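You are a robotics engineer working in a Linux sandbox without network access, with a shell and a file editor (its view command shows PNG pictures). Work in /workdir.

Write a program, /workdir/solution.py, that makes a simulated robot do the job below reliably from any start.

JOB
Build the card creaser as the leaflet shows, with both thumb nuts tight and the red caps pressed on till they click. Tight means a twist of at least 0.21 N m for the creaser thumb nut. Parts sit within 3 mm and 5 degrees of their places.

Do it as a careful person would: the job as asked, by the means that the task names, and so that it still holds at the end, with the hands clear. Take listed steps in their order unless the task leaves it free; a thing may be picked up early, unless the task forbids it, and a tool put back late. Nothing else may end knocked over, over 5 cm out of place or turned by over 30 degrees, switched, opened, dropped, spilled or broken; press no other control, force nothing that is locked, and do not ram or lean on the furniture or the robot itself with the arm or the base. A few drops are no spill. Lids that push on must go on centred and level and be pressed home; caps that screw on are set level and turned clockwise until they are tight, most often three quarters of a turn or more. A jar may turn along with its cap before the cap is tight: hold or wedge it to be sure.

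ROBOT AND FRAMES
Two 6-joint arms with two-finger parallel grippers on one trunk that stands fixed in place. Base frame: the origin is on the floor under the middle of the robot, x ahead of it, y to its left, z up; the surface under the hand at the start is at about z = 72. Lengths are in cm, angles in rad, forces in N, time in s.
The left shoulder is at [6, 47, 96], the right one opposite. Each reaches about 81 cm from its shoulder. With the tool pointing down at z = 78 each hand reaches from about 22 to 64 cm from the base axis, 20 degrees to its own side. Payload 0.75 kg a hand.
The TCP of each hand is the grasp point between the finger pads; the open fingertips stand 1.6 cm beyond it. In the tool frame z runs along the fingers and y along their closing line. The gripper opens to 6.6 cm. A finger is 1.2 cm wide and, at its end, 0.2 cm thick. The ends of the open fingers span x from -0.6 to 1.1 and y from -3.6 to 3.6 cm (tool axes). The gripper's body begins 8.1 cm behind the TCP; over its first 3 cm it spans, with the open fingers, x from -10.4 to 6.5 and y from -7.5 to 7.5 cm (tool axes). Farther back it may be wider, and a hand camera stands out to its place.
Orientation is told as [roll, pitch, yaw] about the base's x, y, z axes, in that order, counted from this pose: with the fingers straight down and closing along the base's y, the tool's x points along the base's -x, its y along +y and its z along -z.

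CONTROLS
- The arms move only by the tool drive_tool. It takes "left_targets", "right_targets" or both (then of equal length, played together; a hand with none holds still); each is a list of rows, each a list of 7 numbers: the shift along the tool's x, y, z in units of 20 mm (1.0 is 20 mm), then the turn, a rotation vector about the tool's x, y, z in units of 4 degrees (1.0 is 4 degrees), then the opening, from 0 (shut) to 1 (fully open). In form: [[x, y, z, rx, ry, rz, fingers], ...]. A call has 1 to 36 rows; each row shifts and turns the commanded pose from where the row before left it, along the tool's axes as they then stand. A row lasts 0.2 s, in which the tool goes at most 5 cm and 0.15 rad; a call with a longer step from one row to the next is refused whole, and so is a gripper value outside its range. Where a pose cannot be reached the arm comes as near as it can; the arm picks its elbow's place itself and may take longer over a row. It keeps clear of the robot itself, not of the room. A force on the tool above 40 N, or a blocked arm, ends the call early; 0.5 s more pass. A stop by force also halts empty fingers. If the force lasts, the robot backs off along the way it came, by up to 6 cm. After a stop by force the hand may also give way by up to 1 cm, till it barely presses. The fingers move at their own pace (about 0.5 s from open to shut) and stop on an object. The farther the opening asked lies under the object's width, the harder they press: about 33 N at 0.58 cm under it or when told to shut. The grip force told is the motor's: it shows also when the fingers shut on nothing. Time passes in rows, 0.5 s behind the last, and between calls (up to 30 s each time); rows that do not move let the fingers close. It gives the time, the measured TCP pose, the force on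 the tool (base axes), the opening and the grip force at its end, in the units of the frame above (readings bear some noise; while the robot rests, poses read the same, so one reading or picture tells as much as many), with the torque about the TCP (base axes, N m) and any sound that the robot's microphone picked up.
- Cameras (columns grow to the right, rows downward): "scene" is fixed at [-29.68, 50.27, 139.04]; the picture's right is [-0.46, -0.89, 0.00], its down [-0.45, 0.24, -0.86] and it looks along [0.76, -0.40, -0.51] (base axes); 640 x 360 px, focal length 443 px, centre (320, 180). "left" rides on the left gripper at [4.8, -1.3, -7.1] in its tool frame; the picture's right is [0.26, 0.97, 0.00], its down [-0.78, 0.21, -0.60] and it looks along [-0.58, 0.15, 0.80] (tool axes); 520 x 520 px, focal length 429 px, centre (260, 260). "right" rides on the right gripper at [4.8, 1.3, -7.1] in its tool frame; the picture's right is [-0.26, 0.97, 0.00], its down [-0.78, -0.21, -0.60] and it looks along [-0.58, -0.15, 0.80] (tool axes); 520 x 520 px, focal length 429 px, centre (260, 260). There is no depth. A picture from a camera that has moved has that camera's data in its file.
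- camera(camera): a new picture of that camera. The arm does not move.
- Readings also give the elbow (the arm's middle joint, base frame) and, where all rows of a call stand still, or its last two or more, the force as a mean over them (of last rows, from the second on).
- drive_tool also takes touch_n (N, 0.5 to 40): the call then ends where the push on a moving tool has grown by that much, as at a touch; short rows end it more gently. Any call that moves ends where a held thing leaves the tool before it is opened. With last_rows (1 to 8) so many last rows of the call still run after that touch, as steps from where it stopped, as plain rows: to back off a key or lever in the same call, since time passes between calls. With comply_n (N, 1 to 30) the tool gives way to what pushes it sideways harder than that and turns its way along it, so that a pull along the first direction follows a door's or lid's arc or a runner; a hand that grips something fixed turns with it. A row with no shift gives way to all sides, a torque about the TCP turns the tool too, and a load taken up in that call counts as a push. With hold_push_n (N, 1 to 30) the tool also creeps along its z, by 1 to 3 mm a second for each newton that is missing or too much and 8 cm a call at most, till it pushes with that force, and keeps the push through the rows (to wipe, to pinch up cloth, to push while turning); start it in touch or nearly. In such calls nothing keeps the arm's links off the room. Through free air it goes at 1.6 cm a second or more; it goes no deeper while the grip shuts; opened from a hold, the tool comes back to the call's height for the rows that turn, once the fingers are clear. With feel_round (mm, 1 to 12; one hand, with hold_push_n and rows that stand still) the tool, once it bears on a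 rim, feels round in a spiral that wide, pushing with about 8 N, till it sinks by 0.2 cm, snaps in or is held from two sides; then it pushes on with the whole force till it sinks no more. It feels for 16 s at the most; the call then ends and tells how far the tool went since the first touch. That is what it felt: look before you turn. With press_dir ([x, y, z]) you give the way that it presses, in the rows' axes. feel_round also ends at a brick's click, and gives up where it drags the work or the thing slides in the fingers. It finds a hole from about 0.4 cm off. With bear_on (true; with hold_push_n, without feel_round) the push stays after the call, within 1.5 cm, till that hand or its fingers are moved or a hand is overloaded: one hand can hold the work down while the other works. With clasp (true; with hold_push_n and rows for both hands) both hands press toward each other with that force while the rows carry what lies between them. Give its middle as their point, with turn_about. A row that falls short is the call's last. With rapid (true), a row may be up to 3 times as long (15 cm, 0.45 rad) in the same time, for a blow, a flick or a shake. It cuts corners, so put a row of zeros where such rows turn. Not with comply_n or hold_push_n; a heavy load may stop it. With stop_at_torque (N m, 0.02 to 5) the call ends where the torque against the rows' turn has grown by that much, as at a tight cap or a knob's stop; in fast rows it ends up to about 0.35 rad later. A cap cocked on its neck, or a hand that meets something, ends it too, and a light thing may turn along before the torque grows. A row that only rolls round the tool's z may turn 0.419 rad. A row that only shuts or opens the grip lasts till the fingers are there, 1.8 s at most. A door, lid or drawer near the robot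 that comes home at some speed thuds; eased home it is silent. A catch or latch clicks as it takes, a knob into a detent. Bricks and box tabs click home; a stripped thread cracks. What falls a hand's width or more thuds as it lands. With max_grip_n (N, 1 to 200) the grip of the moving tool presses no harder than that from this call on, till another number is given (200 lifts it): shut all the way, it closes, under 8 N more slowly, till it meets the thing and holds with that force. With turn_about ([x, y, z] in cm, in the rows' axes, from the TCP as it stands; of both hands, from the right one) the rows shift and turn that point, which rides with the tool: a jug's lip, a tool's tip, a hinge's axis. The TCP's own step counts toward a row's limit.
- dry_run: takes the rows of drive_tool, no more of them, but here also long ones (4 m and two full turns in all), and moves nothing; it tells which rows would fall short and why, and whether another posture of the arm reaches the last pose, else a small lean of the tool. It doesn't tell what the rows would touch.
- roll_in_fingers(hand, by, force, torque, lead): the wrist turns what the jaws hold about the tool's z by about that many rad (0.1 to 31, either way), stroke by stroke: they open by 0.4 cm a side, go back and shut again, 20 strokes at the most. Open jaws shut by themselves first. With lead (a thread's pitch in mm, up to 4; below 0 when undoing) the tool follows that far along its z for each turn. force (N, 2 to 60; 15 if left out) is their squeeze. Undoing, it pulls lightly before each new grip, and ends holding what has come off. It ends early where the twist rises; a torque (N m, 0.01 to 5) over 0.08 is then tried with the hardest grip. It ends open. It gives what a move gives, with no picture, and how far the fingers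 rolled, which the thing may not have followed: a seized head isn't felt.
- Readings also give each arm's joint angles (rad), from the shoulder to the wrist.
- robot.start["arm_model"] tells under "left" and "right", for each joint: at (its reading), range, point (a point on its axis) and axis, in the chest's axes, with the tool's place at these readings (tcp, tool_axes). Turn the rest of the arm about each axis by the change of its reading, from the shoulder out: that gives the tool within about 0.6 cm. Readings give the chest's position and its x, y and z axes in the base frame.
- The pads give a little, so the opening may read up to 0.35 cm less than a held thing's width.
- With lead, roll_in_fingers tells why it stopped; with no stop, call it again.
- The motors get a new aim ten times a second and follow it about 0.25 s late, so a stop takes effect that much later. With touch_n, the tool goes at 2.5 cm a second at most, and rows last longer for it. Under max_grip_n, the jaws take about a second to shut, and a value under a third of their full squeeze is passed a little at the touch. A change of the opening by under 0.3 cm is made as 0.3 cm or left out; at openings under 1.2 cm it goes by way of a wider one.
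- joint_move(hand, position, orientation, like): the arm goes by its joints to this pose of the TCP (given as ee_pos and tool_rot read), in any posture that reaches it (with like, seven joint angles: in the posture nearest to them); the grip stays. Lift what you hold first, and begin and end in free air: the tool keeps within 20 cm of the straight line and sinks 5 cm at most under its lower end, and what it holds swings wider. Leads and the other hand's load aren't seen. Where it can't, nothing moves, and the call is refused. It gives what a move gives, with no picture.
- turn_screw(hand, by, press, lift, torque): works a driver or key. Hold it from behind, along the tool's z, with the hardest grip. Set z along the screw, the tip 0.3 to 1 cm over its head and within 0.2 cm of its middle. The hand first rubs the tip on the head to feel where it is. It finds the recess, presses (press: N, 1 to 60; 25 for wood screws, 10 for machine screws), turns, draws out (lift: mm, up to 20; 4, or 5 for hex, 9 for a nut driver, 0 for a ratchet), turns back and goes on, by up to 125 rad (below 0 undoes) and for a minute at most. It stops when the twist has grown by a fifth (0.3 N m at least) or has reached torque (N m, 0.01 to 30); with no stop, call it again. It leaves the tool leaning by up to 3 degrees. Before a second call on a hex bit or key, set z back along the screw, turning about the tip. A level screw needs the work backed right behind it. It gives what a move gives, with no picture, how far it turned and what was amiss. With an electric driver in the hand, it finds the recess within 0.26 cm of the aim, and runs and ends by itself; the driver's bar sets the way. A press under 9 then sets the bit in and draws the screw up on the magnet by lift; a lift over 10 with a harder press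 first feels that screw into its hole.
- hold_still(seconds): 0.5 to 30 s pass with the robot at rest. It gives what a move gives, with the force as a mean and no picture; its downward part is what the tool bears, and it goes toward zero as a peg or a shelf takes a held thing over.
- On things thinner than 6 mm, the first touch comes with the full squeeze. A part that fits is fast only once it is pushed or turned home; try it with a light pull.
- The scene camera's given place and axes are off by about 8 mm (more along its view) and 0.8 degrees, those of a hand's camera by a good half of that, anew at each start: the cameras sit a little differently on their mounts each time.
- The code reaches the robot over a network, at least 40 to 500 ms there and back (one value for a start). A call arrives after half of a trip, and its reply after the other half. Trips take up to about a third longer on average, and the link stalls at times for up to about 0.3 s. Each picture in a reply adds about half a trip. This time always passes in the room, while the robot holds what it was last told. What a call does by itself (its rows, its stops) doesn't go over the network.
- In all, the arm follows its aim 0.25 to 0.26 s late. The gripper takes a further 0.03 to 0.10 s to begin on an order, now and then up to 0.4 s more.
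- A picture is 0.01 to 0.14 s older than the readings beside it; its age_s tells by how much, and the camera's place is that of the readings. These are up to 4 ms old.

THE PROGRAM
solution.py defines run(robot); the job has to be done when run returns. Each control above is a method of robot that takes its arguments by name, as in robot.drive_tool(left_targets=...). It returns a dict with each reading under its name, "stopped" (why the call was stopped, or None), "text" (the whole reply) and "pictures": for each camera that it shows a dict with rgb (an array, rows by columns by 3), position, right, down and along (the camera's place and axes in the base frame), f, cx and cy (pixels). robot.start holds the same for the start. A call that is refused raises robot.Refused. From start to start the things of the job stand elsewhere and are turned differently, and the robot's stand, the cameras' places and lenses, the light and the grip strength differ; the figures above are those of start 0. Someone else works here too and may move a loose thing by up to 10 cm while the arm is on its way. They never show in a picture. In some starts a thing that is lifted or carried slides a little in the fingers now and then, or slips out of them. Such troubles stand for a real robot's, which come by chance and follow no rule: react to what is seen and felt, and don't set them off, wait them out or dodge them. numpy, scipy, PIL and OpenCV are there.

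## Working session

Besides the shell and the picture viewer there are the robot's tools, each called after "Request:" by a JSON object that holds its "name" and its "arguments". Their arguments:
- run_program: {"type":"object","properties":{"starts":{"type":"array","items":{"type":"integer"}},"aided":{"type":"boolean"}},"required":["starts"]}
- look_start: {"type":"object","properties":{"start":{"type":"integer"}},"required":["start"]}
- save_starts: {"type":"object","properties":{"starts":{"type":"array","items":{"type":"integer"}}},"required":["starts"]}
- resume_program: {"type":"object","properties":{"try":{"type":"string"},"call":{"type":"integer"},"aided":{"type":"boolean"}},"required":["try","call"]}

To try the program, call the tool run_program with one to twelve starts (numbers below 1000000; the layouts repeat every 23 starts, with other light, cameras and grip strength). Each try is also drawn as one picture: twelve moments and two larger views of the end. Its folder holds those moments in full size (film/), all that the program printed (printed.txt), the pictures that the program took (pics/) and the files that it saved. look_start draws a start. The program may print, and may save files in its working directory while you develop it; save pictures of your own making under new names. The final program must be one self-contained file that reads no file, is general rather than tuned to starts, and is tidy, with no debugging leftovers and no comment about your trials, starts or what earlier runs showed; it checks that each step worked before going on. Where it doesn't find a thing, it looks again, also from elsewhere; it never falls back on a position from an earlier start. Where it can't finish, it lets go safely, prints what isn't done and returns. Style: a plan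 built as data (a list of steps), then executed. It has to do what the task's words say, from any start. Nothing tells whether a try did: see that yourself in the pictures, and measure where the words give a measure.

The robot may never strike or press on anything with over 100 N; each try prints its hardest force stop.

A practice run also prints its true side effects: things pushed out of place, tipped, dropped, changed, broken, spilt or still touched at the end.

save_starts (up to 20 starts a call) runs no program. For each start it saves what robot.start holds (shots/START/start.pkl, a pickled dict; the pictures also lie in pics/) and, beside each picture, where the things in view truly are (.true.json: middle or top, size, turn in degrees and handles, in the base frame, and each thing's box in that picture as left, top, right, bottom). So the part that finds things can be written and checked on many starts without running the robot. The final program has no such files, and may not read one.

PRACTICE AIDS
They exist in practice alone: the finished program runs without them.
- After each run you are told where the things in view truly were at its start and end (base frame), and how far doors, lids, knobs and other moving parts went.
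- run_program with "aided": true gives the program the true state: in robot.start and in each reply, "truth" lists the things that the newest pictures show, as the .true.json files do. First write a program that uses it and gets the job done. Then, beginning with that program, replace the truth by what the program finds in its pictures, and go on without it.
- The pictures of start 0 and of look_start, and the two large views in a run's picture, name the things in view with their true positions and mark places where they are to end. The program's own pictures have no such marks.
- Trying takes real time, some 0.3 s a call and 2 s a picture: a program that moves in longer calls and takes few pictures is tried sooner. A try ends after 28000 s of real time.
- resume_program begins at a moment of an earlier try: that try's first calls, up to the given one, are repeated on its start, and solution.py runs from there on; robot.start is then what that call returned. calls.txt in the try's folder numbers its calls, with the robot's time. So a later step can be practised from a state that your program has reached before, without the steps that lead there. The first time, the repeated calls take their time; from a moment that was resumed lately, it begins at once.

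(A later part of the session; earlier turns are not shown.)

```bash
cd /workdir && cat src/i_plan.py src/m_bench.py
```

```text
# ---------------------------------------------------------------- planning grips

FINGER_TIP = np.array([0.337, 0, 1.6])
TILTS = np.radians(np.arange(-140, 141, 10))
DEPTHS = (1.0, 0.7, 0.5, 0.35, 0.2, 0.1)
HOVER, OVER_SEAT, SHOVE_RUN_UP = 4.5, 3.0, 1.6
FLIP = pose(rotation=about(0, np.pi))


@dataclass
class Seat:
    """A place that a part is brought to from above.

    entry: how much higher than at the end it is when it meets its hole, axle or post
    fall: from how high it may be let go
    tip: how far it leans then
    work_left: the cost of the further moves that it needs from there
    """
    pose: np.ndarray
    entry: float = 0.0
    fall: float = 0.0
    tip: float = 0.0
    work_left: float = 0.0


def open_gap(kind, play=1.8):
    return round(min(kind.width + play, OPEN_GAP), 1)


def backed(tools, by):
    """Tool poses drawn back along their fingers."""
    return shifted(tools, -np.asarray(by)[..., None] * tools[..., :3, 2])


@functools.cache
def grips(kind):
    """Tool poses in a part's frame, with the fingertips just at a hold, and what speaks against each."""
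    poses = np.array([pose((x, 0, z), facing(0, tilt)) @ pose(-FINGER_TIP) for x, z in kind.holds for tilt in TILTS])
    costs = np.add.outer(0.3 * np.arange(len(kind.holds)), 0.3 * (TILTS < -0.1)).ravel()
    balls = gripper_balls(open_gap(kind))
    body = balls[balls[:, 2] < -7]
    room = np.array([(kind.shape.distance(apply(backed(grip, -1), body[:, :3])) - body[:, 3]).min() for grip in poses])
    return poses[room > 0.3], costs[room > 0.3]


def posture_cost(links, *stations):
    """How awkward it is for an arm to pass through these poses; the first is the one that it works at."""
    lean, roll = np.arccos(np.clip(-stations[0][..., 2, 2], -1, 1)), np.abs(stations[0][..., 2, 1])
    strain = np.max([links.strain(links.joints(tools)) for tools in stations], 0)
    return np.where((lean < 1.15) & (roll < 0.65), strain + lean ** 2 + 3 * roll ** 2, np.inf)


def room_cost(room):
    return np.where(room > 0.12, 3 * np.maximum(0.8 - room, 0) ** 2, np.inf)


@dataclass
class Pick:
    """A way to take a part: the tool's pose, the opening to come with, and which of the kind's grips results.

    frame is the part's pose, spun or flipped to suit that grip.
    """
    cost: float
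    tool: np.ndarray
    frame: np.ndarray
    gap: float
    grip: int


def squared_up(in_hand):
    """A part's pose in the tool frame once the closing fingers have turned its sides flat against their pads."""
    return pose(FINGER_TIP, turn_onto(in_hand[:3, 1], Y)) @ pose(-FINGER_TIP) @ in_hand


def picks_at(links, kind, place, things, play, skew):
    """The best pick for each grip, with so much play between the open fingers and the hand turned by skew."""
    poses, costs = grips(kind)
    holds = (poses @ pose(FINGER_TIP))[:, :3, 3]
    poses = pose(holds, turn(skew)) @ pose(-holds) @ poses
    frames = np.concatenate([spun(place @ side, kind.spins) for side in (pose(), FLIP)[:1 + kind.reversible]])
    tools = frames @ poses[:, None]
    cost = posture_cost(links, backed(tools, -0.5), shifted(tools, 4 * Z)) + costs[:, None]
    gap = open_gap(kind, play + 3 * norm(skew))
    balls, left = gripper_balls(gap), np.isfinite(cost)
    for depth in DEPTHS:
        pads = [(backed(poses, -depth) @ pose(FINGER_TIP + (0, side * (kind.width / 2 - 0.25), -0.1)))[:, :3, 3] for side in (1, -1)]
        fits = left & (np.max([kind.shape.distance(pad) for pad in pads], 0) < -0.04)[:, None]
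        fits[fits] = clearance(backed(tools[fits], -depth), balls[balls[:, 2] > 0], things, 1) > 0.12
        tools[fits], left = backed(tools[fits], -depth), left & ~fits
        cost[fits] += 3 * max(0.5 - depth, 0) ** 2
    cost[left] = np.inf
    for back in (0, HOVER / 2, HOVER):
        left = np.isfinite(cost)
        cost[left] += room_cost(clearance(backed(tools[left], back), balls[balls[:, 2] <= (2 if back else 0)], things, 1))
    extra = 0.5 * (1.8 - play) + 4 * norm(skew)
    return [Pick(cost[grip, k] + extra, tools[grip, k], frames[k], gap, grip) for grip, k in enumerate(cost.argmin(1))
            if np.isfinite(cost[grip, k])]


def pick_options(links, kind, place, things, thorough=True):
    """The ways to take a part from a place; narrow openings and skewed grips come in only where no easy way is."""
    skews = [way * by * X for way in (1, -1) for by in (0.2, 0.4)]
    if kind is BRIDGE:
        skews = [(roll, 0, way * by) for way in (1, -1) for by in (0.2, 0.4, 0.6) for roll in (0, 0.12, -0.12)]
    picks = []
    for tier in [[(1.8, 0 * X)], [(0.9, 0 * X)], [(0.9, skew) for skew in skews]][:3 if thorough else 1]:
        if min([pick.cost for pick in picks], default=np.inf) > 1.8:
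            picks += [pick for play, skew in tier for pick in picks_at(links, kind, place, things, play, np.array(skew))]
    return picks


def seat_options(links, kind, seat, poses, things):
    """For each grip, the cost of the best way to bring a part to a seat, that tool pose, and how far over it to let go."""
    tipped = about(1, seat.tip)
    tipped = pose((np.abs(tipped[2]) @ kind.shape.half - kind.height / 2) * Z, tipped)
    tools = spun(seat.pose, kind.spins) @ tipped @ poses[:, None]
    cost = posture_cost(links, tools, shifted(tools, (seat.entry + OVER_SEAT) * Z))
    cost += 6 * bool(seat.entry) * np.maximum(np.arccos(np.clip(-tools[..., 2, 2], -1, 1)) - 0.55, 0)
    balls, drop = gripper_balls(open_gap(kind, 0.8)), np.zeros(cost.shape)
    heights = np.r_[np.linspace(seat.entry + 2, 1, int(seat.entry) + 2), 0.5, 0]
    going = np.isfinite(cost)
    for height, above in zip(heights, np.r_[np.inf, heights]):
        room = np.full(cost.shape, np.inf)
        room[going] = clearance(shifted(tools[going], height * Z), balls, things, 1)
        stopped = room < 0.12
        drop[stopped], going = above, going & ~stopped
        cost[going] += room_cost(room[going]) / len(heights) * 3
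    cost = np.where(drop <= seat.fall, cost + 0.5 * drop + abs(seat.tip), np.inf)
    best = np.arange(len(poses)), cost.argmin(1)
    return cost[best], tools[best], drop[best]


def widest_stroke(links, hub, gap, things):
    """The cost and the tool poses of the best clockwise sweep of the fingertips round an upright axis through the hub."""
    strokes, headings = [(np.inf, None)], np.radians(np.arange(360, -360, -5))
    for lean in np.radians([0, 12, 20, 28, 36, 44]):
        tools = pose(hub + 0.5 * np.sin(lean) * Z, facing(headings, lean)) @ pose((-0.15, 0, -FINGER_TIP[2]))
        good = np.isfinite(links.strain(links.joints(tools))) & np.isfinite(links.strain(links.joints(backed(tools, 3))))
        good &= np.abs(links.joints(tools)[:, 5]) < 2.6
        good[good] = clearance(tools[good], gripper_balls(gap), things, 1) > 0.1
        for run in np.split(np.arange(len(good)), np.flatnonzero(~good)):
            if len(run) > 8 and run[0] > 0 and run[-1] < len(good) - 1:
                strokes.append((3 * lean + 20 / len(run), tools[run[1:]]))
    return min(strokes, key=lambda stroke: stroke[0])


def shoves(part, floor):
    """Level pushes on a part: a point beside it at the fingertips' height, the way, and the pose it's likely to end in."""
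    corners = apply(part.pose, part.shape.corners) - part.centre
    spread = np.mean((corners[:, :2] ** 2).sum(1)) / 3
    for heading in heading_of(part.pose) + np.radians(np.arange(0, 360, 90 if part.shape.blocks else 45)):
        way, across = turn(heading * Z).T[:2]
        depth, width = (-corners @ way).max(), (corners @ across).max()
        for offset, length in itertools.product(np.array([0, 0.35, -0.35, 0.7, -0.7] if width > 3 else [0]) * width, (3.5, 7)):
            moved = length / (1 + offset ** 2 / spread)
            start = part.centre + offset * across - (depth + SHOVE_RUN_UP) * way
            start[2] = floor(start + np.outer(np.arange(length + SHOVE_RUN_UP), way)).max() + 0.25
            yield start, (length + SHOVE_RUN_UP - 0.4) * way, nudged(part.pose, np.r_[moved * way, 0, 0, -moved * offset / spread])


def best_shove_pose(links, start, way, part, things):
    """The cost and the tool's pose for a push from a point with the side of the shut fingers."""
    reach = start - links.shoulder
    headings, leans = (a.ravel() for a in np.meshgrid(np.arctan2(reach[1], reach[0]) + np.radians(np.arange(-60, 61, 15)),
                                                      np.radians(np.arange(0, 51, 10))))
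    tools = pose(start + 0.5 * np.sin(leans)[:, None] * Z, facing(headings, leans)) @ pose(-FINGER_TIP)
    cost = posture_cost(links, tools, shifted(tools, way), shifted(tools, HOVER * Z), shifted(tools, way + HOVER * Z))
    cost[tools[:, :3, 2] @ unit(way) < -0.72] = np.inf
    for shift, obstacles in ((0, things + [part]), (way / 2, things), (way, things)):
        left = np.isfinite(cost)
        cost[left] += room_cost(clearance(shifted(tools[left], shift), gripper_balls(0), obstacles, 1)) / 3
    return cost.min(), tools[cost.argmin()]


def resting_places(kind, board, arms, things):
    """Roomy places on the board that suit one arm or both, for each way in which a part can be put down."""
    yaws = about(2, np.radians(np.arange(0, 360, 45)))
    upright, lying = np.eye(3)[None], yaws @ about(1, np.pi / 2)
    rotations = {WHEEL: upright, RING: upright, SLEEVE: [*upright, *lying[:4]], BRIDGE: yaws[:4], AXLE: lying,
                 GUIDE: [*yaws[:4], *lying[:4]]}.get(kind, [*upright, FLIP[:3, :3], *lying])
    (low, high), = BOARD.blocks
    grid = apply(board.pose, np.array(list(itertools.product(np.arange(low[0], high[0]), np.arange(low[1], high[1]), high[2:]))))
    reaches = np.array([np.linalg.norm((grid - arm.links.shoulder)[:, :2], axis=1) for arm in arms])
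    strains = np.maximum(np.abs(np.vstack([reaches, reaches.max(0)]) - 44) - 6, 0) / 6
    seats = []
    for rotation in rotations:
        points = part_balls(kind, pose(rotation=rotation))[:, :3]
        lift, points = -points[:, 2].min() * Z, grid[:, None] + points[::len(points) // 40 + 1] * (1, 1, 0) + 0.7 * Z
        room = np.min([thing.shape.distance(apply(inverse(thing.pose), points)) for thing in things if thing is not board], 0).min(1)
        room = np.where(BOARD.distance(apply(inverse(board.pose), points)).max(1) < 0.71, room, 0)
        inset = np.minimum(*np.abs(apply(inverse(board.pose), grid)[:, :2] - np.array([low, high])[:, None, :2])).min(1)
        cost = np.where(room > 1.2, 0.1 * np.maximum(6.5 - room, 0) ** 2 + 0.1 * np.maximum(6 - inset, 0) ** 2, np.inf) + strains ** 2
        tips = {0, kind.rights_itself, -kind.rights_itself} if rotation[2, 2] > 0.9 else {0}
        seats += [Seat(pose(grid[k] + lift, rotation), fall=0.5 * (kind is not GUIDE), tip=tip)
                  for k in set(cost.argmin(1)) if np.isfinite(cost[0, k]) for tip in tips]
    return seats


# ---------------------------------------------------------------- looking about

AIM_PIXEL = np.array([0.0, -0.13, 1.0])
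CALIBRATION_LOOKS = ((0, -25, 36), (0, 15, 24), (60, 25, 26), (110, -10, 30), (20, 35, 24), (-60, 25, 26),
                     (-110, -10, 26), (-20, -30, 22))
BACKDROP = Shape(blocks=[((30.5, -90, -3), (60, 11, 26)), ((26.5, 11, -3), (60, 48, 26)), ((21.8, 11, 11), (27, 35, 19.5)),
                         ((12, 48, -3), (60, 90, 26))])
WORK_AREA = np.array([(-17, -47), (23, 47)])
PLATFORM = Shape(blocks=[((-30, -90, 0), (19.2, 90, 81.7))])
ANYTHING = Shape(blocks=[((10, -90, 0), (100, 90, 86))])


class Bench:
    """The two arms, and what they know of the things before them."""

    def __init__(self, robot):
        self.arms = {hand: Arm(robot, hand) for hand in HANDS}
        self.fixed, self.parts, self.board, self.creaser = [Thing(ANYTHING, pose())], [], None, None
        self.base, self.sightings, self.parked, self.busy_arm = None, [], set(), None

    def things(self, *but):
        return [thing for thing in self.fixed + self.parts if thing not in but]

    @property
    def ground(self):
        return [self.board, Thing(BASE, self.creaser.pose)]

    def nearest_arm(self, point):
        return min(self.arms.values(), key=lambda arm: norm(point - arm.links.shoulder))

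    def travel(self, arm, goal, speed=3.0):
        """Takes an arm to a posture through free air, with the other one out of its way."""
        for other in self.arms.values():
            if other is not arm:
                self.park(other)
        self.parked.discard(arm)
        self.busy_arm = arm
        self.swing(arm, goal, speed)

    def swing(self, arm, goal, speed):
        path = free_path(arm.links, arm.joints, goal, arm.balls, self.things(arm.held))
        if path is None:
            raise Setback(f"the {arm.hand} arm found no free way")
        arm.follow(path, speed)

    def park(self, arm):
        if arm not in self.parked:
            side = np.sign(arm.links.shoulder[1])
            self.swing(arm, arm.links.joints(pose(arm.links.shoulder + (23, -3 * side, 8), facing(-0.2 * side, 0))), 3.5)
            self.parked.add(arm)

    def viewpoint(self, arm, target, swing, tilt, distance):
        """The posture, as near as can be to the wanted one, whose camera has the target in the picture's clear part.

        swing is the heading counted from the way that the arm reaches.
        """
        swings, tilts, distances = (a.ravel() for a in np.meshgrid(
            swing + np.radians(np.arange(-90, 91, 15)), np.radians(np.arange(-40, 41, 10)), distance * np.array([1, 1.2, 1.45])))
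        reach = target - arm.links.shoulder
        rotations = facing(np.arctan2(reach[1], reach[0]) + swings, tilts)
        aim = arm.mount[:3, 3] + distances[:, None] * (arm.mount[:3, :3] @ unit(AIM_PIXEL))
        tools = pose(target - (rotations @ aim[..., None])[..., 0], rotations)
        joints = arm.links.joints(tools)
        cost = 0.3 * arm.links.strain(joints) + (swings - swing) ** 2 + 3 * (tilts - tilt) ** 2 + 3 * np.log(distances / distance)
        for k in np.argsort(cost)[:np.isfinite(cost).sum()]:
            if clearance(tools[k:k + 1], arm.balls, self.things(arm.held))[0] > 2.5:
                return joints[k]
        raise Setback(f"the {arm.hand} arm can't get a look at {np.round(target)}")

    def look_at(self, arm, target, swing, tilt, distance):
        self.travel(arm, self.viewpoint(arm, np.asarray(target, float), np.radians(swing), np.radians(tilt), distance))
        return arm.look()

    def sight(self, view):
        """Adds a picture to the calibration if it shows the base."""
        if self.base is None:
            guesses = base_guesses(view, np.radians(np.arange(0, 360, 10)))[:6]
        else:
            guesses = [self.base, *base_guesses(view, heading_of(self.base) + np.array([-0.1, 0, 0.1]))[:2]]
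        seen = sight_base(view, guesses)
        if seen is not None:
            self.sightings.append((view, inverse(view.camera) @ seen))
            self.recalibrate(seen if self.base is None else self.base)

    def recalibrate(self, base, finger_reaches=()):
        self.base, misses = calibrate(list(self.arms.values()), self.sightings, base, finger_reaches)
        if misses.max() > 3 and len(misses) > 4:
            del self.sightings[misses.argmax()]
            self.recalibrate(self.base, finger_reaches)

    def survey(self):
        """Finds the base, calibrates each arm on it and takes pictures of all of the board."""
        views = []
        for hand in ("right", "left"):
            arm = self.arms[hand]
            side = np.sign(arm.links.shoulder[1])
            for x, y in itertools.product((43, 55, 32), (0, 18, -12, 35)):
                if self.base is None:
                    self.sight(self.look_at(arm, (x, side * y, PLATE_Z), 0, -20, 42))
            if self.base is None:
                continue
            for look in CALIBRATION_LOOKS:
                views.append(self.look_at(arm, apply(self.base, BASE_MIDDLE + 2 * Z), *look))
                self.sight(views[-1])
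            for x, y, swing in ((-7, 14, 0), (12, 12, 0), (12, 34, 0), (-7, 36, 0)):
                views.append(self.look_at(arm, apply(self.base, np.array([x, side * y, -1.6])), swing, -20, 36))
        self.recalibrate(self.base, (10, 7, 5, 3, 2, 1.5))
        plate = apply(self.base, face_points((-6, -8, 0), (2, 8, 0), 1))
        for view in views:
            view.refresh()
        for arm in self.arms.values():
            arm.grey = np.median(np.vstack([view.pick(view.image, view.project(plate))[view.shows(plate)]
                                            for view in views if view.arm is arm]), 0)
        return views

    def take_stock(self, views):
        low, high = self.base[:2, 3] + WORK_AREA
        self.board, self.creaser = Thing(BOARD, self.base), Thing(BASE, self.base)
        self.fixed = [self.board, self.creaser]
        rack = find_rack(views, low, high, self.fixed)
        self.fixed += [Thing(RACK, rack), Thing(BACKDROP, self.base), Thing(PLATFORM, pose())]
        self.parts = [Part(AXLE, rack @ pose(place)) for place in AXLES_IN_RACK] + [Part(GUIDE, rack @ pose(GUIDE_IN_RACK))]
        for kind in LOOSE_KINDS:
            self.parts += find_parts(kind, views, low, high, self.ground, self.things(), kind.count)
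```

```bash
cd /workdir && cat src/n_handle.py
```

```text
# ---------------------------------------------------------------- taking parts and putting them down

FINE = (6, 4, 3, 2, 1.5, 1, 1)
EASY, AWKWARD, DETOUR, FAIR = 3.3, 3.0, 2.0, 0.58


@dataclass
class Move:
    """Which arm takes which part in what way, and the seats that it may then bring it to."""
    cost: float
    arm: Arm = None
    part: Part = None
    pick: Pick = None
    seats: list = None


class Handler(Bench):
    def __init__(self, robot):
        super().__init__(robot)
        self.tried = []

    def plan_move(self, part, seats, later=()):
        """The first move of the easiest way to get a part to the first seat, with rests at the others as needed.

        later are things that will have grown by the time of the next move; with them the first move ends at a rest.
        """
        kind, others, first = part.kind, self.things(part) + list(later), int(bool(later))
        usual = backed(grips(kind)[0], -0.6)
        puts = {arm: np.array([seat_options(arm.links, kind, seat, usual, others)[0] for seat in seats]) for arm in self.arms.values()}
        takes = {arm: np.full(costs.shape, np.inf) for arm, costs in puts.items()}
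        for arm, k in itertools.product(puts, range(1, len(seats))):
            for pick in pick_options(arm.links, kind, seats[k].pose, others, thorough=False):
                takes[arm][k, pick.grip] = pick.cost
        work = np.r_[0, np.full(len(seats) - 1, np.inf)]
        for _ in range(4):
            onward = {arm: (costs + work[:, None]).min(0) for arm, costs in puts.items()}
            work[1:] = DETOUR + np.min([takes[arm] + onward[arm] for arm in puts], (0, 2))[1:]
        onward = {arm: (costs + work[:, None])[first:].min(0, initial=np.inf) for arm, costs in puts.items()}
        seats = [replace(seat, work_left=left) for seat, left in zip(seats[first:], work[first:]) if np.isfinite(left)]
        moves = [Move(pick.cost + onward[arm][pick.grip] + self.misgiving(pick.tool), arm, part, pick, seats)
                 for arm in puts for pick in pick_options(arm.links, kind, part.pose, self.things(part))]
        return min(moves, key=lambda move: move.cost, default=Move(np.inf))

    def misgiving(self, tool):
        """What speaks against a grip because ones like it have led to setbacks."""
        return 0.7 * sum(norm(difference(tool, tried) * (1, 1, 1, 5, 5, 5)) < 2.5 for tried in self.tried) ** 2

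    def rests_for(self, part, later=()):
        return resting_places(part.kind, self.board, self.arms.values(), self.things(part) + list(later))

    def pick_cost(self, kind, place, things, thorough=True):
        return min([pick.cost for arm in self.arms.values() for pick in pick_options(arm.links, kind, place, things, thorough)],
                   default=np.inf)

    def plan_shove(self, part):
        """The best push that leaves a part easier to take: the cost, the arm, the tool's pose, its way and the part's likely pose."""
        others, options = self.things(part), [(np.inf,)]
        balls = part_balls(part.kind, pose())
        for start, way, place in shoves(part, functools.partial(floor_under, self.ground)):
            sweep = shifted(between(part.pose, place, 4)[1:], 0.8 * Z)
            if clearance(sweep, balls, self.things(self.board, *self.parts), 1).min() > 0.4:
                pushes = [(*best_shove_pose(arm.links, start, way, part, others), arm) for arm in self.arms.values()]
                cost, tool, arm = min(pushes, key=lambda push: push[0])
                if np.isfinite(cost):
                    crowded = clearance(sweep, balls, self.things(part, self.board), 1).min() < 0.4
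                    cost = 0.4 * cost + min(self.pick_cost(part.kind, place, others), 9) + 3 * crowded + self.misgiving(tool)
                    options.append((cost, arm, tool, way, place))
        return min(options, key=lambda option: option[0])

    def shove(self, part, than):
        """Pushes a part to where it is easier to take, if that costs less than so much; tells whether it did."""
        cost, *push = self.plan_shove(part)
        trace("shove", part.kind.name, cost, than)  #DEV
        if cost >= than:
            return False
        arm, tool, way, place = push
        seen = part.centre
        self.tried.append(tool)
        arm.opening = OPEN_GAP
        self.make_sure(arm, part, 0)
        if norm(part.centre - seen) < 1:
            tool, arm.opening = shifted(tool, part.centre - seen), 0
            self.travel(arm, arm.links.joints(shifted(tool, HOVER * Z)), 2.0)
            arm.glide(shifted(tool, 0.6 * Z))
            arm.settle(tool, 0.3, 0.08)
            part.pose, part.score = place, 0
            arm.glide(shifted(tool, way), 0.35)
            trace("shoved", difference(arm.tool, shifted(tool, way)), arm.force)  #DEV
            arm.glide(shifted(tool, way - 0.6 * unit(way) + HOVER * Z))
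        return True

    def choose(self, parts, seat):
        move = min((self.plan_move(part, [seat]) for part in parts), key=lambda move: move.cost, default=Move(np.inf))
        for part in parts:
            if move.cost > EASY:
                move = min(move, self.plan_move(part, [seat, *self.rests_for(part)]), key=lambda move: move.cost)
        return move

    def examine(self, part, views, slack):
        """Brings a part's pose up to date from close views; a part that isn't there gets the score 0."""
        found = fit_part(part.kind, [part.pose], views, self.things(part), slack)
        trace("examine", part.kind.name, found.score, difference(found.pose, part.pose), shape=part.shape, pose=found.pose, start=part.pose)  #DEV
        if found.score < LIKELY:
            part.score = 0
            raise Setback(f"the {part.kind.name} isn't where it was")
        part.pose, part.score = found.pose, found.score

    def make_sure(self, arm, part, swing):
        """Looks at a part from close by. In doubt it looks from a second side, and tries all ways in which it may lie."""
        views = [self.look_at(arm, part.centre, swing, 0, 21)]
        self.examine(part, views, 0.01)
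        if part.score < FAIR or part.kind in (CAP, NUT):
            views.append(self.look_at(arm, part.centre, swing - np.copysign(70, swing), 10, 21))
            starts = [part.pose] + [start for _, rotations in rests(part.kind) for rotation in rotations[::3]
                                    for start in ways_to_lie(part.kind, pose(part.centre, rotation), self.ground)]
            found = fit_part(part.kind, starts, views, self.things(part))
            trace("rethink", found.score, difference(found.pose, part.pose), shape=part.shape, pose=found.pose)  #DEV
            if angle(found.axis, part.axis) > 0.15 or norm(found.centre - part.centre) > 0.3:
                part.pose = found.pose
        return views

    def take(self, move):
        """Comes down on a part, looking as it goes; grips it and lifts it."""
        arm, part, pick = move.arm, move.part, move.pick
        part.pose, arm.opening = pick.frame, pick.gap
        self.tried.append(pick.tool)
        reach, (x, y) = part.centre - arm.links.shoulder, pick.tool[:2, 1]
        hold = apply(inverse(pick.frame) @ pick.tool, FINGER_TIP)

        def aim():
            moved = apply(part.pose, hold) - apply(pick.frame, hold)
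            if norm(moved) > 1 or angle(part.axis, pick.frame[:3, 2]) > 0.2 or part.kind.shape.blocks and angle(part.pose[:3, 0], pick.frame[:3, 0]) > 0.1:
                raise Setback(f"the {part.kind.name} lies otherwise than it seemed to")
            return shifted(pick.tool, moved)

        views = self.make_sure(arm, part, -np.degrees(np.arctan2(reach[0] * x + reach[1] * y, reach[0] * y - reach[1] * x)))
        self.travel(arm, arm.links.joints(backed(aim(), HOVER)), 2.0)
        self.examine(part, [*views, arm.look()], [3] * len(views) + [0.01])
        arm.glide(backed(aim(), 0.7))
        arm.settle(aim(), 0.12, 0.1)
        trace("at pick", difference(arm.tool, aim()), arm.force)  #DEV
        arm.held, arm.in_hand = part, squared_up(inverse(arm.tool) @ part.pose)
        arm.set_fingers(0)
        trace("gripped", arm.gap, arm.reply[arm.hand + "_finger_force"], difference(arm.tool, aim()))  #DEV
        if abs(arm.gap - part.kind.width + 0.1) > 0.4:
            self.let_go(arm, HOVER, pick.gap)
            raise Setback(f"the {part.kind.name} wasn't gripped squarely")
        height = part.centre[2]
        for _ in range(2):
            if part.centre[2] < height + 3.3:
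                arm.glide(shifted(arm.tool, (height + 4.2 - part.centre[2]) * Z), 0.6)
                self.measure_held(arm, arm.look())

    def measure_held(self, arm, view):
        """Finds how the part sits in the fingers, where it may have slid down or swung round."""
        shape, expected = arm.held.shape, view.tool @ arm.in_hand
        fits = []
        for slide, swing in itertools.product(np.arange(0, 0.7 + shape.half[2] * 0.6, 0.5), (0, 0.3, -0.3)):
            swung = view.tool @ pose(FINGER_TIP, about(1, swing)) @ pose(-FINGER_TIP) @ arm.in_hand
            fit = fit_edges(shape, shifted(swung, -slide * Z), [view], (14, 10, 8) + FINE, (0.3, 0.1, 0.3, 0.04, 0.15, 0.04),
                            self.things(arm.held), axes=view.tool[:3, :3])
            fits.append((fit.support * fit.count / (fit.count + 20) - 0.03 * bool(slide or swing), fit))
        fit = max(fits, key=lambda fit: fit[0])[1]
        trace("held", arm.gap, fit.support, fit.count, difference(inverse(view.tool) @ fit.pose, arm.in_hand), shape=arm.held.shape, pose=fit.pose, start=expected)  #DEV
        arm.in_hand, arm.held.pose = inverse(view.tool) @ fit.pose, fit.pose
        if abs(arm.gap - arm.held.kind.width + 0.1) > 0.4 or fit.support < 0.3:
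            raise Setback(f"the {arm.held.kind.name} isn't held as it should be")

    def carry(self, arm, seats):
        """Brings the held part over the seat that suits its grip best; gives that seat, the tool's pose there and the drop."""
        for _ in range(3):
            in_hand, options = arm.in_hand, []
            for seat in seats:
                cost, tools, drop = seat_options(arm.links, arm.held.kind, seat, inverse(in_hand)[None], self.things(arm.held))
                options.append((cost[0] + seat.work_left, seat, tools[0], drop[0]))
            cost, seat, tool, drop = min(options, key=lambda option: option[0])
            trace("seat", cost, seat.entry, seat.tip, drop, np.degrees(angle(tool[:3, 2], -Z)))  #DEV
            if not np.isfinite(cost):
                break
            self.travel(arm, arm.links.joints(shifted(tool, (seat.entry + OVER_SEAT) * Z)), 2.5)
            view = arm.look()
            self.measure_held(arm, view)
            if norm(difference(arm.in_hand, in_hand) * (1, 1, 1, 4, 4, 4)) < 0.5:
                return seat, tool @ in_hand @ inverse(arm.in_hand), drop, view
        raise Setback(f"the {arm.held.kind.name} can't be put anywhere as it is held")

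    def put_down(self, arm, seat, tool, drop):
        part = arm.held
        arm.glide(shifted(tool, (drop + 0.7) * Z))
        arm.settle(shifted(tool, (drop + 0.03) * Z), 0.3, 0.08, tries=3)
        trace("put", difference(arm.tool, tool), arm.force)  #DEV
        self.let_go(arm, HOVER, open_gap(part.kind, 0.8))
        part.pose = pose((*part.centre[:2], seat.pose[2, 3]), turn_onto(part.axis, seat.pose[:3, 2]) @ part.pose[:3, :3])

    def get_rid_of(self, arm):
        """Lays the held part on a free spot of the board: squarely if that can be done, else just as it is held."""
        part, seats = arm.held, self.rests_for(arm.held)
        try:
            return self.put_down(arm, *self.carry(arm, seats)[:3])
        except Setback:
            if arm.held is None:
                return
        headings, leans = (a.ravel() for a in np.meshgrid(np.radians(np.arange(0, 360, 30)), np.radians([0, 20, 40])))
        rotations = facing(headings, leans)
        depths = (arm.balls[:, 3] - (arm.balls[:, :3] @ np.swapaxes(rotations, 1, 2))[..., 2]).max(1)
        tools = np.concatenate([pose(np.c_[seat.pose[:2, 3] - (rotations @ arm.in_hand[:3, 3])[:, :2], BOARD_Z + 0.3 + depths], rotations)
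                                for seat in seats])
        cost = posture_cost(arm.links, tools, shifted(tools, HOVER * Z)) + room_cost(clearance(tools, arm.balls, self.things(part), 1))
        self.travel(arm, arm.links.joints(shifted(tools[cost.argmin()], HOVER * Z)), 2.0)
        arm.glide(tools[cost.argmin()])
        part.score = 0
        self.let_go(arm, HOVER, open_gap(part.kind))

    def let_go(self, arm, rise, gap):
        arm.held = None
        arm.set_fingers(gap)
        arm.touching = False
        arm.glide(shifted(arm.tool, rise * Z), 1.2)

    def search(self, kind, around):
        """Looks for missing parts of a kind: first round a point, then all over the board from two sides."""
        low, high = self.board.pose[:2, 3] + WORK_AREA
        everywhere = apply(self.board.pose, np.array(list(itertools.product((-7, 12), (-34, -12, 12, 34), [-1.6]))))
        rounds = [([(*around[:2], BOARD_Z)], (-45, 0, 45), np.maximum(low, around[:2] - 14), np.minimum(high, around[:2] + 14))]
        rounds += [(everywhere, (0,), low, high), (everywhere, (-50, 50), low, high)]
        for targets, swings, low, high in rounds:
            views = []
            for target, swing in itertools.product(targets, swings):
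                arm = self.nearest_arm(target)
                arm.opening = OPEN_GAP
                views.append(self.look_at(arm, target, swing, -15, 34))
            found = find_parts(kind, views, low, high, self.ground, self.things(), 1)
            trace("search", kind.name, [(round(p.score, 2), p.centre) for p in found])  #DEV
            self.parts += found
            if found:
                return

    def recover(self):
        """After a setback: puts down what is still held, and finds what isn't where it was."""
        for arm in self.arms.values():
            arm.touching = False
            if arm.held is not None:
                self.get_rid_of(arm)
        for part in [part for part in self.parts if part.score == 0]:
            self.parts.remove(part)
            self.search(part.kind, part.centre)

    def withdraw(self):
        """Lays down whatever is still held, and takes both hands clear of the work."""
        for arm in self.arms.values():
            arm.touching = False
            try:
                if arm.held is not None:
                    self.get_rid_of(arm)
                arm.opening = OPEN_GAP
                self.park(arm)
            except Setback as setback:
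                print(f"The {arm.hand} hand isn't back in its place because {setback}.")
```

```bash
cd /workdir && cat src/p_build.py
```

```text
# ---------------------------------------------------------------- fitting parts

AXLE_MIDDLE, LAYER, ATTEMPTS = 3.9, 1.4, 9
AXLE_TOP = AXLE_MIDDLE + AXLE.height / 2
SEARCH = [0 * X] * 2 + [radius * turn(2.4 * k * Z) @ X for k, radius in enumerate(np.linspace(0.07, 0.22, 14))]
NUT_GAP, THREAD_LEAD, TIGHT, JOINT_DRAG = 4.0, 0.125, 0.21, 0.06


@dataclass(eq=False)
class Step:
    """A part and its place in the base's frame.

    meets: the height at which its foot meets its hole, axle or post
    proud: how far above its place it comes to rest until it is fastened
    fasten: the action that takes it home from there
    """
    name: str
    kind: Kind
    place: np.ndarray
    meets: float
    proud: float = 0.0
    fasten: str = None

    @property
    def side(self):
        return int(np.sign(self.place[1, 3]))

    def seat(self, base):
        entry = self.meets + self.kind.height / 2 - self.place[2, 3] - self.proud
        return Seat(base @ shifted(self.place, self.proud * Z), entry,
                    fall=entry - self.kind.height if self.kind in (WHEEL, RING, SLEEVE) else 0)


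class Builder(Handler):
    """Puts the creaser together.

    leans tells for each side how far the loose axle's tip stands off its place;
    placed is the part that has been let go at the present step's place.
    """

    def __init__(self, robot):
        super().__init__(robot)
        self.fitted, self.leans, self.placed = [], {1: 0 * X, -1: 0 * X}, None

    def place_of(self, step):
        """A step's place in the base's frame, with its axle's lean."""
        share = 1 if step.kind is AXLE else (step.meets == AXLE_TOP) * step.place[2, 3] / AXLE_TOP
        return shifted(step.place, share * self.leans.get(step.side, 0))

    def shape_with(self, steps):
        return functools.reduce(lambda shape, step: shape.joined(step.kind.shape, self.place_of(step)), steps, BASE)

    def remodel(self):
        self.creaser.shape = self.shape_with(self.fitted)

    def sight_creaser(self, view):
        """The creaser's pose as an arm makes it out from where it is."""
        fit = fit_edges(self.creaser.shape, self.creaser.pose, [view], (10, 8) + FINE, (0.2, 0.2, 0.06, 0.003, 0.003, 0.01),
                        self.things(self.creaser, self.board))
        trace("creaser", fit.support, fit.count, difference(fit.pose, self.creaser.pose), shape=self.creaser.shape, pose=fit.pose)  #DEV
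        return fit

    def locate_creaser(self):
        """Finds the creaser anew, in case it has been moved."""
        middle, yaw = apply(self.creaser.pose, BASE_MIDDLE + 4 * Z), heading_of(self.creaser.pose)
        for swing in (0, 50, -50):
            view = self.look_at(self.nearest_arm(middle), middle, swing, -15, 34)
            for guess in [self.creaser.pose, *base_guesses(view, yaw + np.arange(-0.6, 0.7, 0.15))[:6]]:
                fit = fit_edges(self.creaser.shape, levelled(guess, PLATE_Z), [view], (14, 12, 10, 8) + FINE,
                                (3, 3, 0.05, 0.003, 0.003, 0.2), self.things(self.creaser, self.board), 6)
                trace("locate", fit.support, fit.count, difference(fit.pose, self.creaser.pose), shape=self.creaser.shape, pose=fit.pose)  #DEV
                if fit.support > 0.5 and fit.count > 100:
                    self.creaser.pose = levelled(fit.pose, PLATE_Z)
                    return

    def sight_tip(self, side, view, base):
        start = base @ pose((0, side * AXLE_Y, AXLE_TOP - 1) + self.leans[side])
        fit = fit_edges(PEG.shape, start, [view], (12, 8) + FINE, (0.3, 0.3, 0.01, 0.02, 0.02, 0.02), [Thing(BASE, base)], spacing=3)
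        if fit.count > 20 and fit.support > 0.5:
            self.leans[side] = apply(inverse(base), fit.pose[:3, 3]) * (1, 1, 0) - side * AXLE_Y * Y
        trace("tip", side, fit.support, fit.count, self.leans[side][:2], shape=PEG.shape, pose=fit.pose)  #DEV

    def sight_tips(self, view):
        """Measures both axles' lean against the base and its posts; gives the base's pose."""
        stacked = [Part(step.kind, self.creaser.pose @ step.place) for step in self.fitted]
        base = fit_edges(BASE, self.creaser.pose, [view], (10, 8) + FINE, (0.2, 0.2, 0.06, 0.003, 0.003, 0.01),
                         self.things(self.creaser, self.board) + stacked).pose
        for side in self.leans:
            self.sight_tip(side, view, base)
        self.remodel()
        return base

    def straighten_axles(self):
        """Pinches each leaning axle by its tip and stands it upright, so that the bridge's holes will find it."""
        middle, errors = apply(self.creaser.pose, (AXLE_TOP - 2) * Z), {1: 0 * X, -1: 0 * X}
        for _ in range(6):
            base = self.sight_tips(self.look_at(self.nearest_arm(middle), middle, 0, -10, 24))
            side = max(self.leans, key=lambda side: norm(self.leans[side]))
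            if norm(self.leans[side]) < 0.12:
                return
            place = base @ pose((0, side * AXLE_Y, AXLE_TOP - 1) + self.leans[side])
            picks = [(pick, arm) for arm in self.arms.values() for pick in pick_options(arm.links, PEG, place, self.things(), False)]
            if not picks:
                return
            pick, arm = min(picks, key=lambda option: option[0].cost)
            arm.opening = pick.gap
            self.travel(arm, arm.links.joints(backed(pick.tool, HOVER)), 2.0)
            arm.glide(pick.tool)
            arm.settle(pick.tool, 0.1, 0.2)
            arm.set_fingers(0)
            errors[side] = errors[side] + (0.7 * self.leans[side] if errors[side].any() else 1e-6)
            arm.settle(shifted(pick.tool, -base[:3, :3] @ (self.leans[side] + errors[side])), 0.04, 0.3)
            arm.set_fingers(pick.gap)
            arm.glide(backed(arm.tool, HOVER))
            self.leans[side] = 0 * X

    def clear_sight(self, arm, view):
        """The creaser's pose from the view, or from a little aside or above if that shows too little of it."""
        fits, here = [self.sight_creaser(view)], arm.tool
        asides = np.array([shifted(here, way * 4.5 * here[:3, 1] + 2 * Z) for way in (1, -1)] + [backed(here, 6)])
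        cost = posture_cost(arm.links, asides) + room_cost(clearance(asides, arm.balls, self.things(arm.held)) - 1)
        for aside in asides[np.isfinite(cost)]:
            if fits[-1].count < 150 or fits[-1].support < 0.4:
                arm.glide(aside)
                fits.append(self.sight_creaser(arm.look()))
                arm.glide(here)
        fit = max(fits, key=lambda fit: fit.support * min(fit.count, 150))
        if fit.support * min(fit.count, 150) < 40:
            raise Setback("the creaser isn't where it was")
        return fit.pose

    @staticmethod
    def line_up(arm, place):
        """The tool's pose with the held part in a place, turned about its axis as little as need be."""
        held = arm.tool @ arm.in_hand
        if arm.held.shape.turned:
            place = pose(place[:3, 3], turn_onto(held[:3, 2], place[:3, 2]) @ held[:3, :3])
        elif place[:3, 0] @ held[:3, 0] < 0:
            place = spun(place, np.pi)
        return place @ inverse(arm.in_hand)

    def enter(self, arm, step, seat):
        """Starts the held part on its hole, axle or post with light pushes; gives the tool's pose with the part seated."""
        lean = self.creaser.pose[:3, :3] @ self.leans[step.side] if step.meets == AXLE_TOP else 0
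        for k, offset in enumerate(SEARCH):
            if k % 4 == 3:
                self.measure_held(arm, arm.look())
            if k % 4 == 3 or k == 0:
                home = self.line_up(arm, seat.pose)
            aim = shifted(home, lean + offset + seat.entry * Z)
            if k == 0:
                arm.glide(shifted(aim, 0.8 * Z))
            arm.settle(shifted(aim, 0.3 * Z), 0.07, 0.17, 0.03 if step.kind.shape.turned else 0.007, 5)
            above = difference(arm.tool, aim)  #DEV
            arm.touching = True
            arm.nudge(shifted(aim, -0.7 * Z), 0.2)
            trace("push", k, above[[0, 1, 2, 5]], difference(arm.tool, shifted(home, seat.entry * Z)), arm.force)  #DEV
            entered = arm.tool[2, 3] < aim[2, 3] - (0.48 if step.kind is BRIDGE else 0.35)
            if not entered:
                arm.nudge(shifted(aim, 0.5 * Z))
            arm.touching = False
            if entered:
                return home
        raise Setback(f"the {step.kind.name} didn't go on")

    @staticmethod
    def lower(arm, goal):
        """Slides the held part down in stages, and stops where it sticks."""
        stage, stuck = 0.6 if arm.held.kind in (BRIDGE, GUIDE) else 2.2, 0
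        while (height := arm.tool[2, 3] - goal[2, 3]) > 0.3:
            aim = shifted(goal, max(height - stage, 0) * Z)
            arm.glide(aim, 0.5)
            stuck = max(stuck + arm.tool[2, 3] - aim[2, 3] - 0.15, 0)
            trace("lowered", difference(arm.tool, goal), arm.force, stuck)  #DEV
            if stuck > 1:
                raise Setback(f"the {arm.held.kind.name} stuck on its way down")
        arm.settle(shifted(goal, (arm.tool - goal)[2, 3] * Z), 0.07, 0.3, tries=2)

    def bring(self, step):
        """Moves a part for the step: to its place, or to a rest on the way there."""
        if not any(part.kind is step.kind for part in self.parts):
            self.search(step.kind, self.creaser.pose[:3, 3])
        if step.kind is BRIDGE:
            self.straighten_axles()
        parts = [part for part in self.parts if part.kind is step.kind]
        move = self.choose(parts, step.seat(self.creaser.pose))
        trace("==", step.name, move.cost, move.arm and move.arm.hand, move.pick and np.degrees(angle(move.pick.tool[:3, 2], -Z)), len(move.seats or ()))  #DEV
        hardship = move.pick.cost + self.misgiving(move.pick.tool) if np.isfinite(move.cost) else np.inf
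        if hardship > 2 * AWKWARD and any(self.shove(part, hardship - 1) for part in parts):
            return
        if not np.isfinite(move.cost):
            raise Setback(f"no {step.kind.name} was found that the arms can bring to its place")
        arm, part = move.arm, move.part
        self.take(move)
        seat, tool, drop, view = self.carry(arm, move.seats)
        if not seat.entry:
            return self.put_down(arm, seat, tool, drop)
        seat, self.placed, arm.snapped = step.seat(self.clear_sight(arm, view)), part, False
        try:
            home = self.enter(arm, step, seat)
            self.lower(arm, shifted(home, drop * Z))
        except Setback:
            arm.touching, self.placed = True, None if arm.held else part
            arm.glide(shifted(arm.tool, (tool[2, 3] + seat.entry + OVER_SEAT - arm.tool[2, 3]) * Z), 0.5)
            raise
        self.let_go(arm, home[2, 3] + max(seat.entry + 2.5, 6) - arm.tool[2, 3], open_gap(part.kind, 0.8))

    def confirm(self, step):
        """Sees that the part has come to its place, looking from other sides as long as there is doubt."""
        part, self.placed, middle = self.placed, None, apply(self.creaser.pose, step.place[:3, 3])
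        part.pose, part.score = self.creaser.pose @ step.place, 0
        for swing in (None, 0, 70, -70):
            view = self.busy_arm.look() if swing is None else self.look_at(self.nearest_arm(middle), middle, swing, 15, 22)
            base = self.sight_creaser(view)
            place, others = base.pose @ self.place_of(step), [Thing(self.creaser.shape, base.pose)]
            fits = [fit_edges(part.shape, shifted(place, height * Z), [view], (12, 8) + FINE, (0.2, 0.2, 0.3, 0.05, 0.05, 0.05), others)
                    for height in {0, step.proud}]
            fit = max(fits, key=lambda fit: fit.support)
            miss, colour = difference(fit.pose, place), colour_match(part.kind, fit.pose, [view], others)
            trace("check", fit.support, fit.count, colour, miss, shape=part.shape, pose=fit.pose)  #DEV
            if fit.count > 40 and fit.support > 0.55 and colour > 0.1 and norm(miss[:2]) < 0.5:
                part.pose, part.score = self.creaser.pose @ inverse(base.pose) @ fit.pose, fit.support
                if -0.3 < miss[2] < step.proud + 0.3:
                    break
        else:
            raise Setback(f"the {step.kind.name} hasn't come to its place")
        if base.support > 0.55 and base.count > 200:
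            self.creaser.pose = levelled(between(self.creaser.pose, base.pose, 3)[1], PLATE_Z)
        if step.kind in (AXLE, WHEEL, RING):
            self.sight_tip(step.side, view, base.pose)
        self.placed = part

    def sight_placed(self, arm):
        """Brings the placed part's position up to date as an arm makes it out from close by."""
        part = self.placed
        fit = fit_edges(part.shape, pose(part.centre), [arm.look()], (12, 8) + FINE, (0.3, 0.3, 0.3, 0.01, 0.01, 0.01), spacing=3)
        trace("placed", fit.support, fit.count, apply(inverse(self.creaser.pose), fit.pose[:3, 3]), shape=part.shape, pose=fit.pose)  #DEV
        if fit.support < 0.4:
            arm.glide(backed(arm.tool, HOVER))
            raise Setback(f"the {part.kind.name} is lost from sight")
        part.pose = fit.pose

    @staticmethod
    def try_twist(arm, path):
        """Turns the gripped nut by small steps till it proves free, or as tight as it gets; gives the twist that it took."""
        step, twists = unit(path[1] - path[0]) * 0.045, []
        for _ in range(14):
            arm.send(np.tile(arm.command + step, (3, 1)))
            twists.append(arm.twist - JOINT_DRAG)
            trace("twist", (arm.command - arm.read)[5] * 1000, arm.read[5] * 1000, np.array(arm.reply[arm.hand + "_torque"]), arm.force)  #DEV
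            latest = np.mean(twists[-2:]) if len(twists) > 1 else 0
            steady = len(twists) > 3 and latest < np.mean(twists[-4:-2]) + 0.005
            if latest > 1.45 * TIGHT or steady and not 0.4 * TIGHT < latest < 1.1 * TIGHT:
                break
        return np.mean(sorted(twists)[-2:])

    def tighten(self, step):
        """Screws the placed nut down stroke by stroke, and stops once it has withstood the twist that makes it tight."""
        nut, start = self.placed, self.placed.centre
        hub = apply(self.creaser.pose, step.place[:3, 3] - 0.45 * Z)
        cost, tools, arm = min(((*widest_stroke(arm.links, hub, NUT_GAP, self.things(nut)), arm) for arm in self.arms.values()),
                               key=lambda option: option[0])
        if not np.isfinite(cost):
            raise Setback("the nut can't be reached for turning")
        sweep, stalled, arm.opening = np.radians(5) * len(tools), False, NUT_GAP
        trace("stroke", arm.hand, cost, len(tools), np.degrees(angle(tools[0, :3, 2], -Z)))  #DEV
        tools = shifted(tools, -hub - 0.45 * Z - np.linspace(0, 1.3 * THREAD_LEAD * sweep / (2 * np.pi), len(tools))[:, None] * Z)
        self.travel(arm, arm.links.joints(backed(shifted(tools[0], start), 3)))
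        arm.glide(shifted(tools[0], start))
        for _ in range(int(2 * np.pi * step.proud / THREAD_LEAD / sweep * 1.6) + 5):
            self.sight_placed(arm)
            path = arm.links.joints(shifted(tools, nut.centre))
            arm.settle(shifted(tools[0], nut.centre), 0.08, 0.15)
            arm.set_fingers(0)
            arm.touching, twist = True, 0
            if stalled:
                stalled, twist = False, self.try_twist(arm, path)
            else:
                arm.follow(path, 3.0, stop_at_torque=0.18)
                stalled = bool(arm.reply["stopped"]) or arm.twist > TIGHT
                trace("turned", arm.twist, arm.gap, difference(arm.tool, shifted(tools[-1], nut.centre)))  #DEV
            arm.set_fingers(NUT_GAP)
            arm.touching, seated = False, nut.centre[2] < hub[2] + 0.45 + 0.25
            if twist > TIGHT and seated:
                return arm.glide(backed(arm.tool, HOVER))
            back = path[:np.linalg.norm(path - arm.joints, axis=1).argmin() + 1]
            arm.follow(np.vstack([arm.joints, back[::-1]]), 3.8)
        arm.glide(backed(arm.tool, HOVER))
        raise Setback("the nut doesn't get tight")

    def press_home(self, step):
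        """Presses on the placed cap with the shut fingertips, harder and harder till it clicks."""
        cap = self.placed
        if self.busy_arm.snapped:
            return
        top = cap.centre + CAP.height / 2 * Z
        headings, leans = (a.ravel() for a in np.meshgrid(np.radians(np.arange(0, 360, 15)), np.radians([0, 10, 20, 30, 40])))
        tools = pose(top + 0.5 * np.sin(leans)[:, None] * Z, facing(headings, leans)) @ pose(-FINGER_TIP - 0.5 * (leans > 0)[:, None] * X)
        room = room_cost(clearance(tools, gripper_balls(2.0), self.things(cap), 1))
        costs = {arm: posture_cost(arm.links, tools, shifted(tools, HOVER * Z)) + room + 2 * leans for arm in self.arms.values()}
        arm = min(costs, key=lambda arm: costs[arm].min())
        tool, arm.opening, arm.snapped = tools[costs[arm].argmin()], 2.0, False
        self.travel(arm, arm.links.joints(shifted(tool, 2.5 * Z)))
        self.sight_placed(arm)
        tool = shifted(tool, cap.centre + CAP.height / 2 * Z - top)
        arm.set_fingers(0)
        arm.glide(shifted(tool, 0.6 * Z))
        arm.settle(shifted(tool, 0.2 * Z), 0.08, 0.15)
        arm.touching, pushed = True, 0
        arm.nudge(shifted(tool, -0.2 * Z))
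        while not arm.snapped and pushed < 36 and arm.tool[2, 3] > tool[2, 3] - 0.6:
            arm.press(3)
            pushed += 3
            trace("press", pushed, difference(arm.tool, tool), arm.force)  #DEV
        stood = arm.tool[2, 3] > tool[2, 3] - 0.6
        arm.press(-pushed)
        self.let_go(arm, HOVER, 2.0)
        if not arm.snapped and not stood:
            raise Setback("the fingers slid off the cap")

    def make_way(self, steps):
        """Moves the parts that lie too awkwardly, or would once the creaser has grown, to better places."""
        for kind in sorted(LOOSE_KINDS, key=lambda kind: norm(kind.shape.half)):
            last = max(k for k, step in enumerate(steps) if step.kind is kind)
            later, self.tried = [Thing(self.shape_with(steps[:last]), self.creaser.pose)], []
            for _ in range(ATTEMPTS // 2):
                try:
                    self.recover()
                    if not any(self.ease(part, steps[last].seat(self.creaser.pose), later) for part in self.parts if part.kind is kind):
                        break
                except Setback as setback:
                    trace("setback", setback)  #DEV
                    self.locate_creaser()

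    def ease(self, part, seat, later):
        """Carries or pushes a part to where it will be easier to take, if that is worth it; tells whether it did."""
        cost = self.pick_cost(part.kind, part.pose, self.things(part) + later)
        if cost < AWKWARD:
            return False
        move = self.plan_move(part, [seat, *self.rests_for(part, later)], later)
        now = move.pick.cost if np.isfinite(move.cost) else np.inf
        trace("== ease", part.kind.name, cost, now, move.cost)  #DEV
        if now > AWKWARD and self.shove(part, min(now, cost, np.inf if part.kind is BRIDGE else 9) - 1):
            return True
        if now < cost - 0.8:
            self.take(move)
            self.put_down(move.arm, *self.carry(move.arm, move.seats)[:3])
        return now < cost - 0.8

    def carry_out(self, step):
        """Does a step, going back over it after each setback."""
        trouble, self.tried, self.placed = None, [], None
        for _ in range(ATTEMPTS):
            try:
                if trouble:
                    self.locate_creaser()
                if self.placed is None:
                    self.recover()
                    self.bring(step)
                if self.placed is not None:
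                    self.confirm(step)
                    if step.fasten:
                        getattr(self, step.fasten)(step)
                        self.confirm(replace(step, proud=0))
                    self.parts.remove(self.placed)
                    self.fitted.append(step)
                    return self.remodel()
                trouble = None
            except Setback as setback:
                trouble = setback
                trace("setback", setback)  #DEV
        raise trouble or Setback(f"the {step.kind.name} took too many moves")


def leaflet():
    """The steps of the job, in the leaflet's order."""
    sides, across = (("left", 1), ("right", -1)), turn(np.pi / 2 * Z)
    steps = [Step(f"{name} axle", AXLE, pose((0, side * AXLE_Y, AXLE_MIDDLE)), 0) for name, side in sides]
    for layer in range(5):
        steps += [Step(f"{kind.name} of layer {layer + 1}", kind, pose((0, side * (-1) ** layer * AXLE_Y, (layer + 0.5) * LAYER)), AXLE_TOP)
                  for kind, side in ((RING, -1), (WHEEL, 1))]
    steps += [Step(f"{name} sleeve", SLEEVE, pose((0, side * POST_Y, SLEEVE.height / 2)), POST_TOP) for name, side in sides]
    steps += [Step("bridge", BRIDGE, pose((0, 0, 7.6), across), POST_TOP)]
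    steps += [Step(f"{name} nut", NUT, pose((0, side * POST_Y, 8.9)), POST_TOP, 0.75, "tighten") for name, side in sides]
    steps += [Step(f"{name} cap", CAP, pose((0, side * AXLE_Y, 9.2)), AXLE_TOP, 0.15, "press_home") for name, side in sides]
    return steps + [Step("feed guide", GUIDE, pose((*SLOT, 2.68)), 0)]


def run(robot):
    steps, builder = leaflet(), Builder(robot)
    try:
        builder.take_stock(builder.survey())
        checkpoint(builder, "stock")  #DEV
        builder.make_way(steps)
        for step in steps:
            checkpoint(builder, len(builder.fitted))  #DEV
            builder.carry_out(step)
        print("The creaser is built.")
    except Setback as setback:
        print(f"Stopped because {setback}. Not done:", ", ".join(step.name for step in steps[len(builder.fitted):]))
    builder.withdraw()
```

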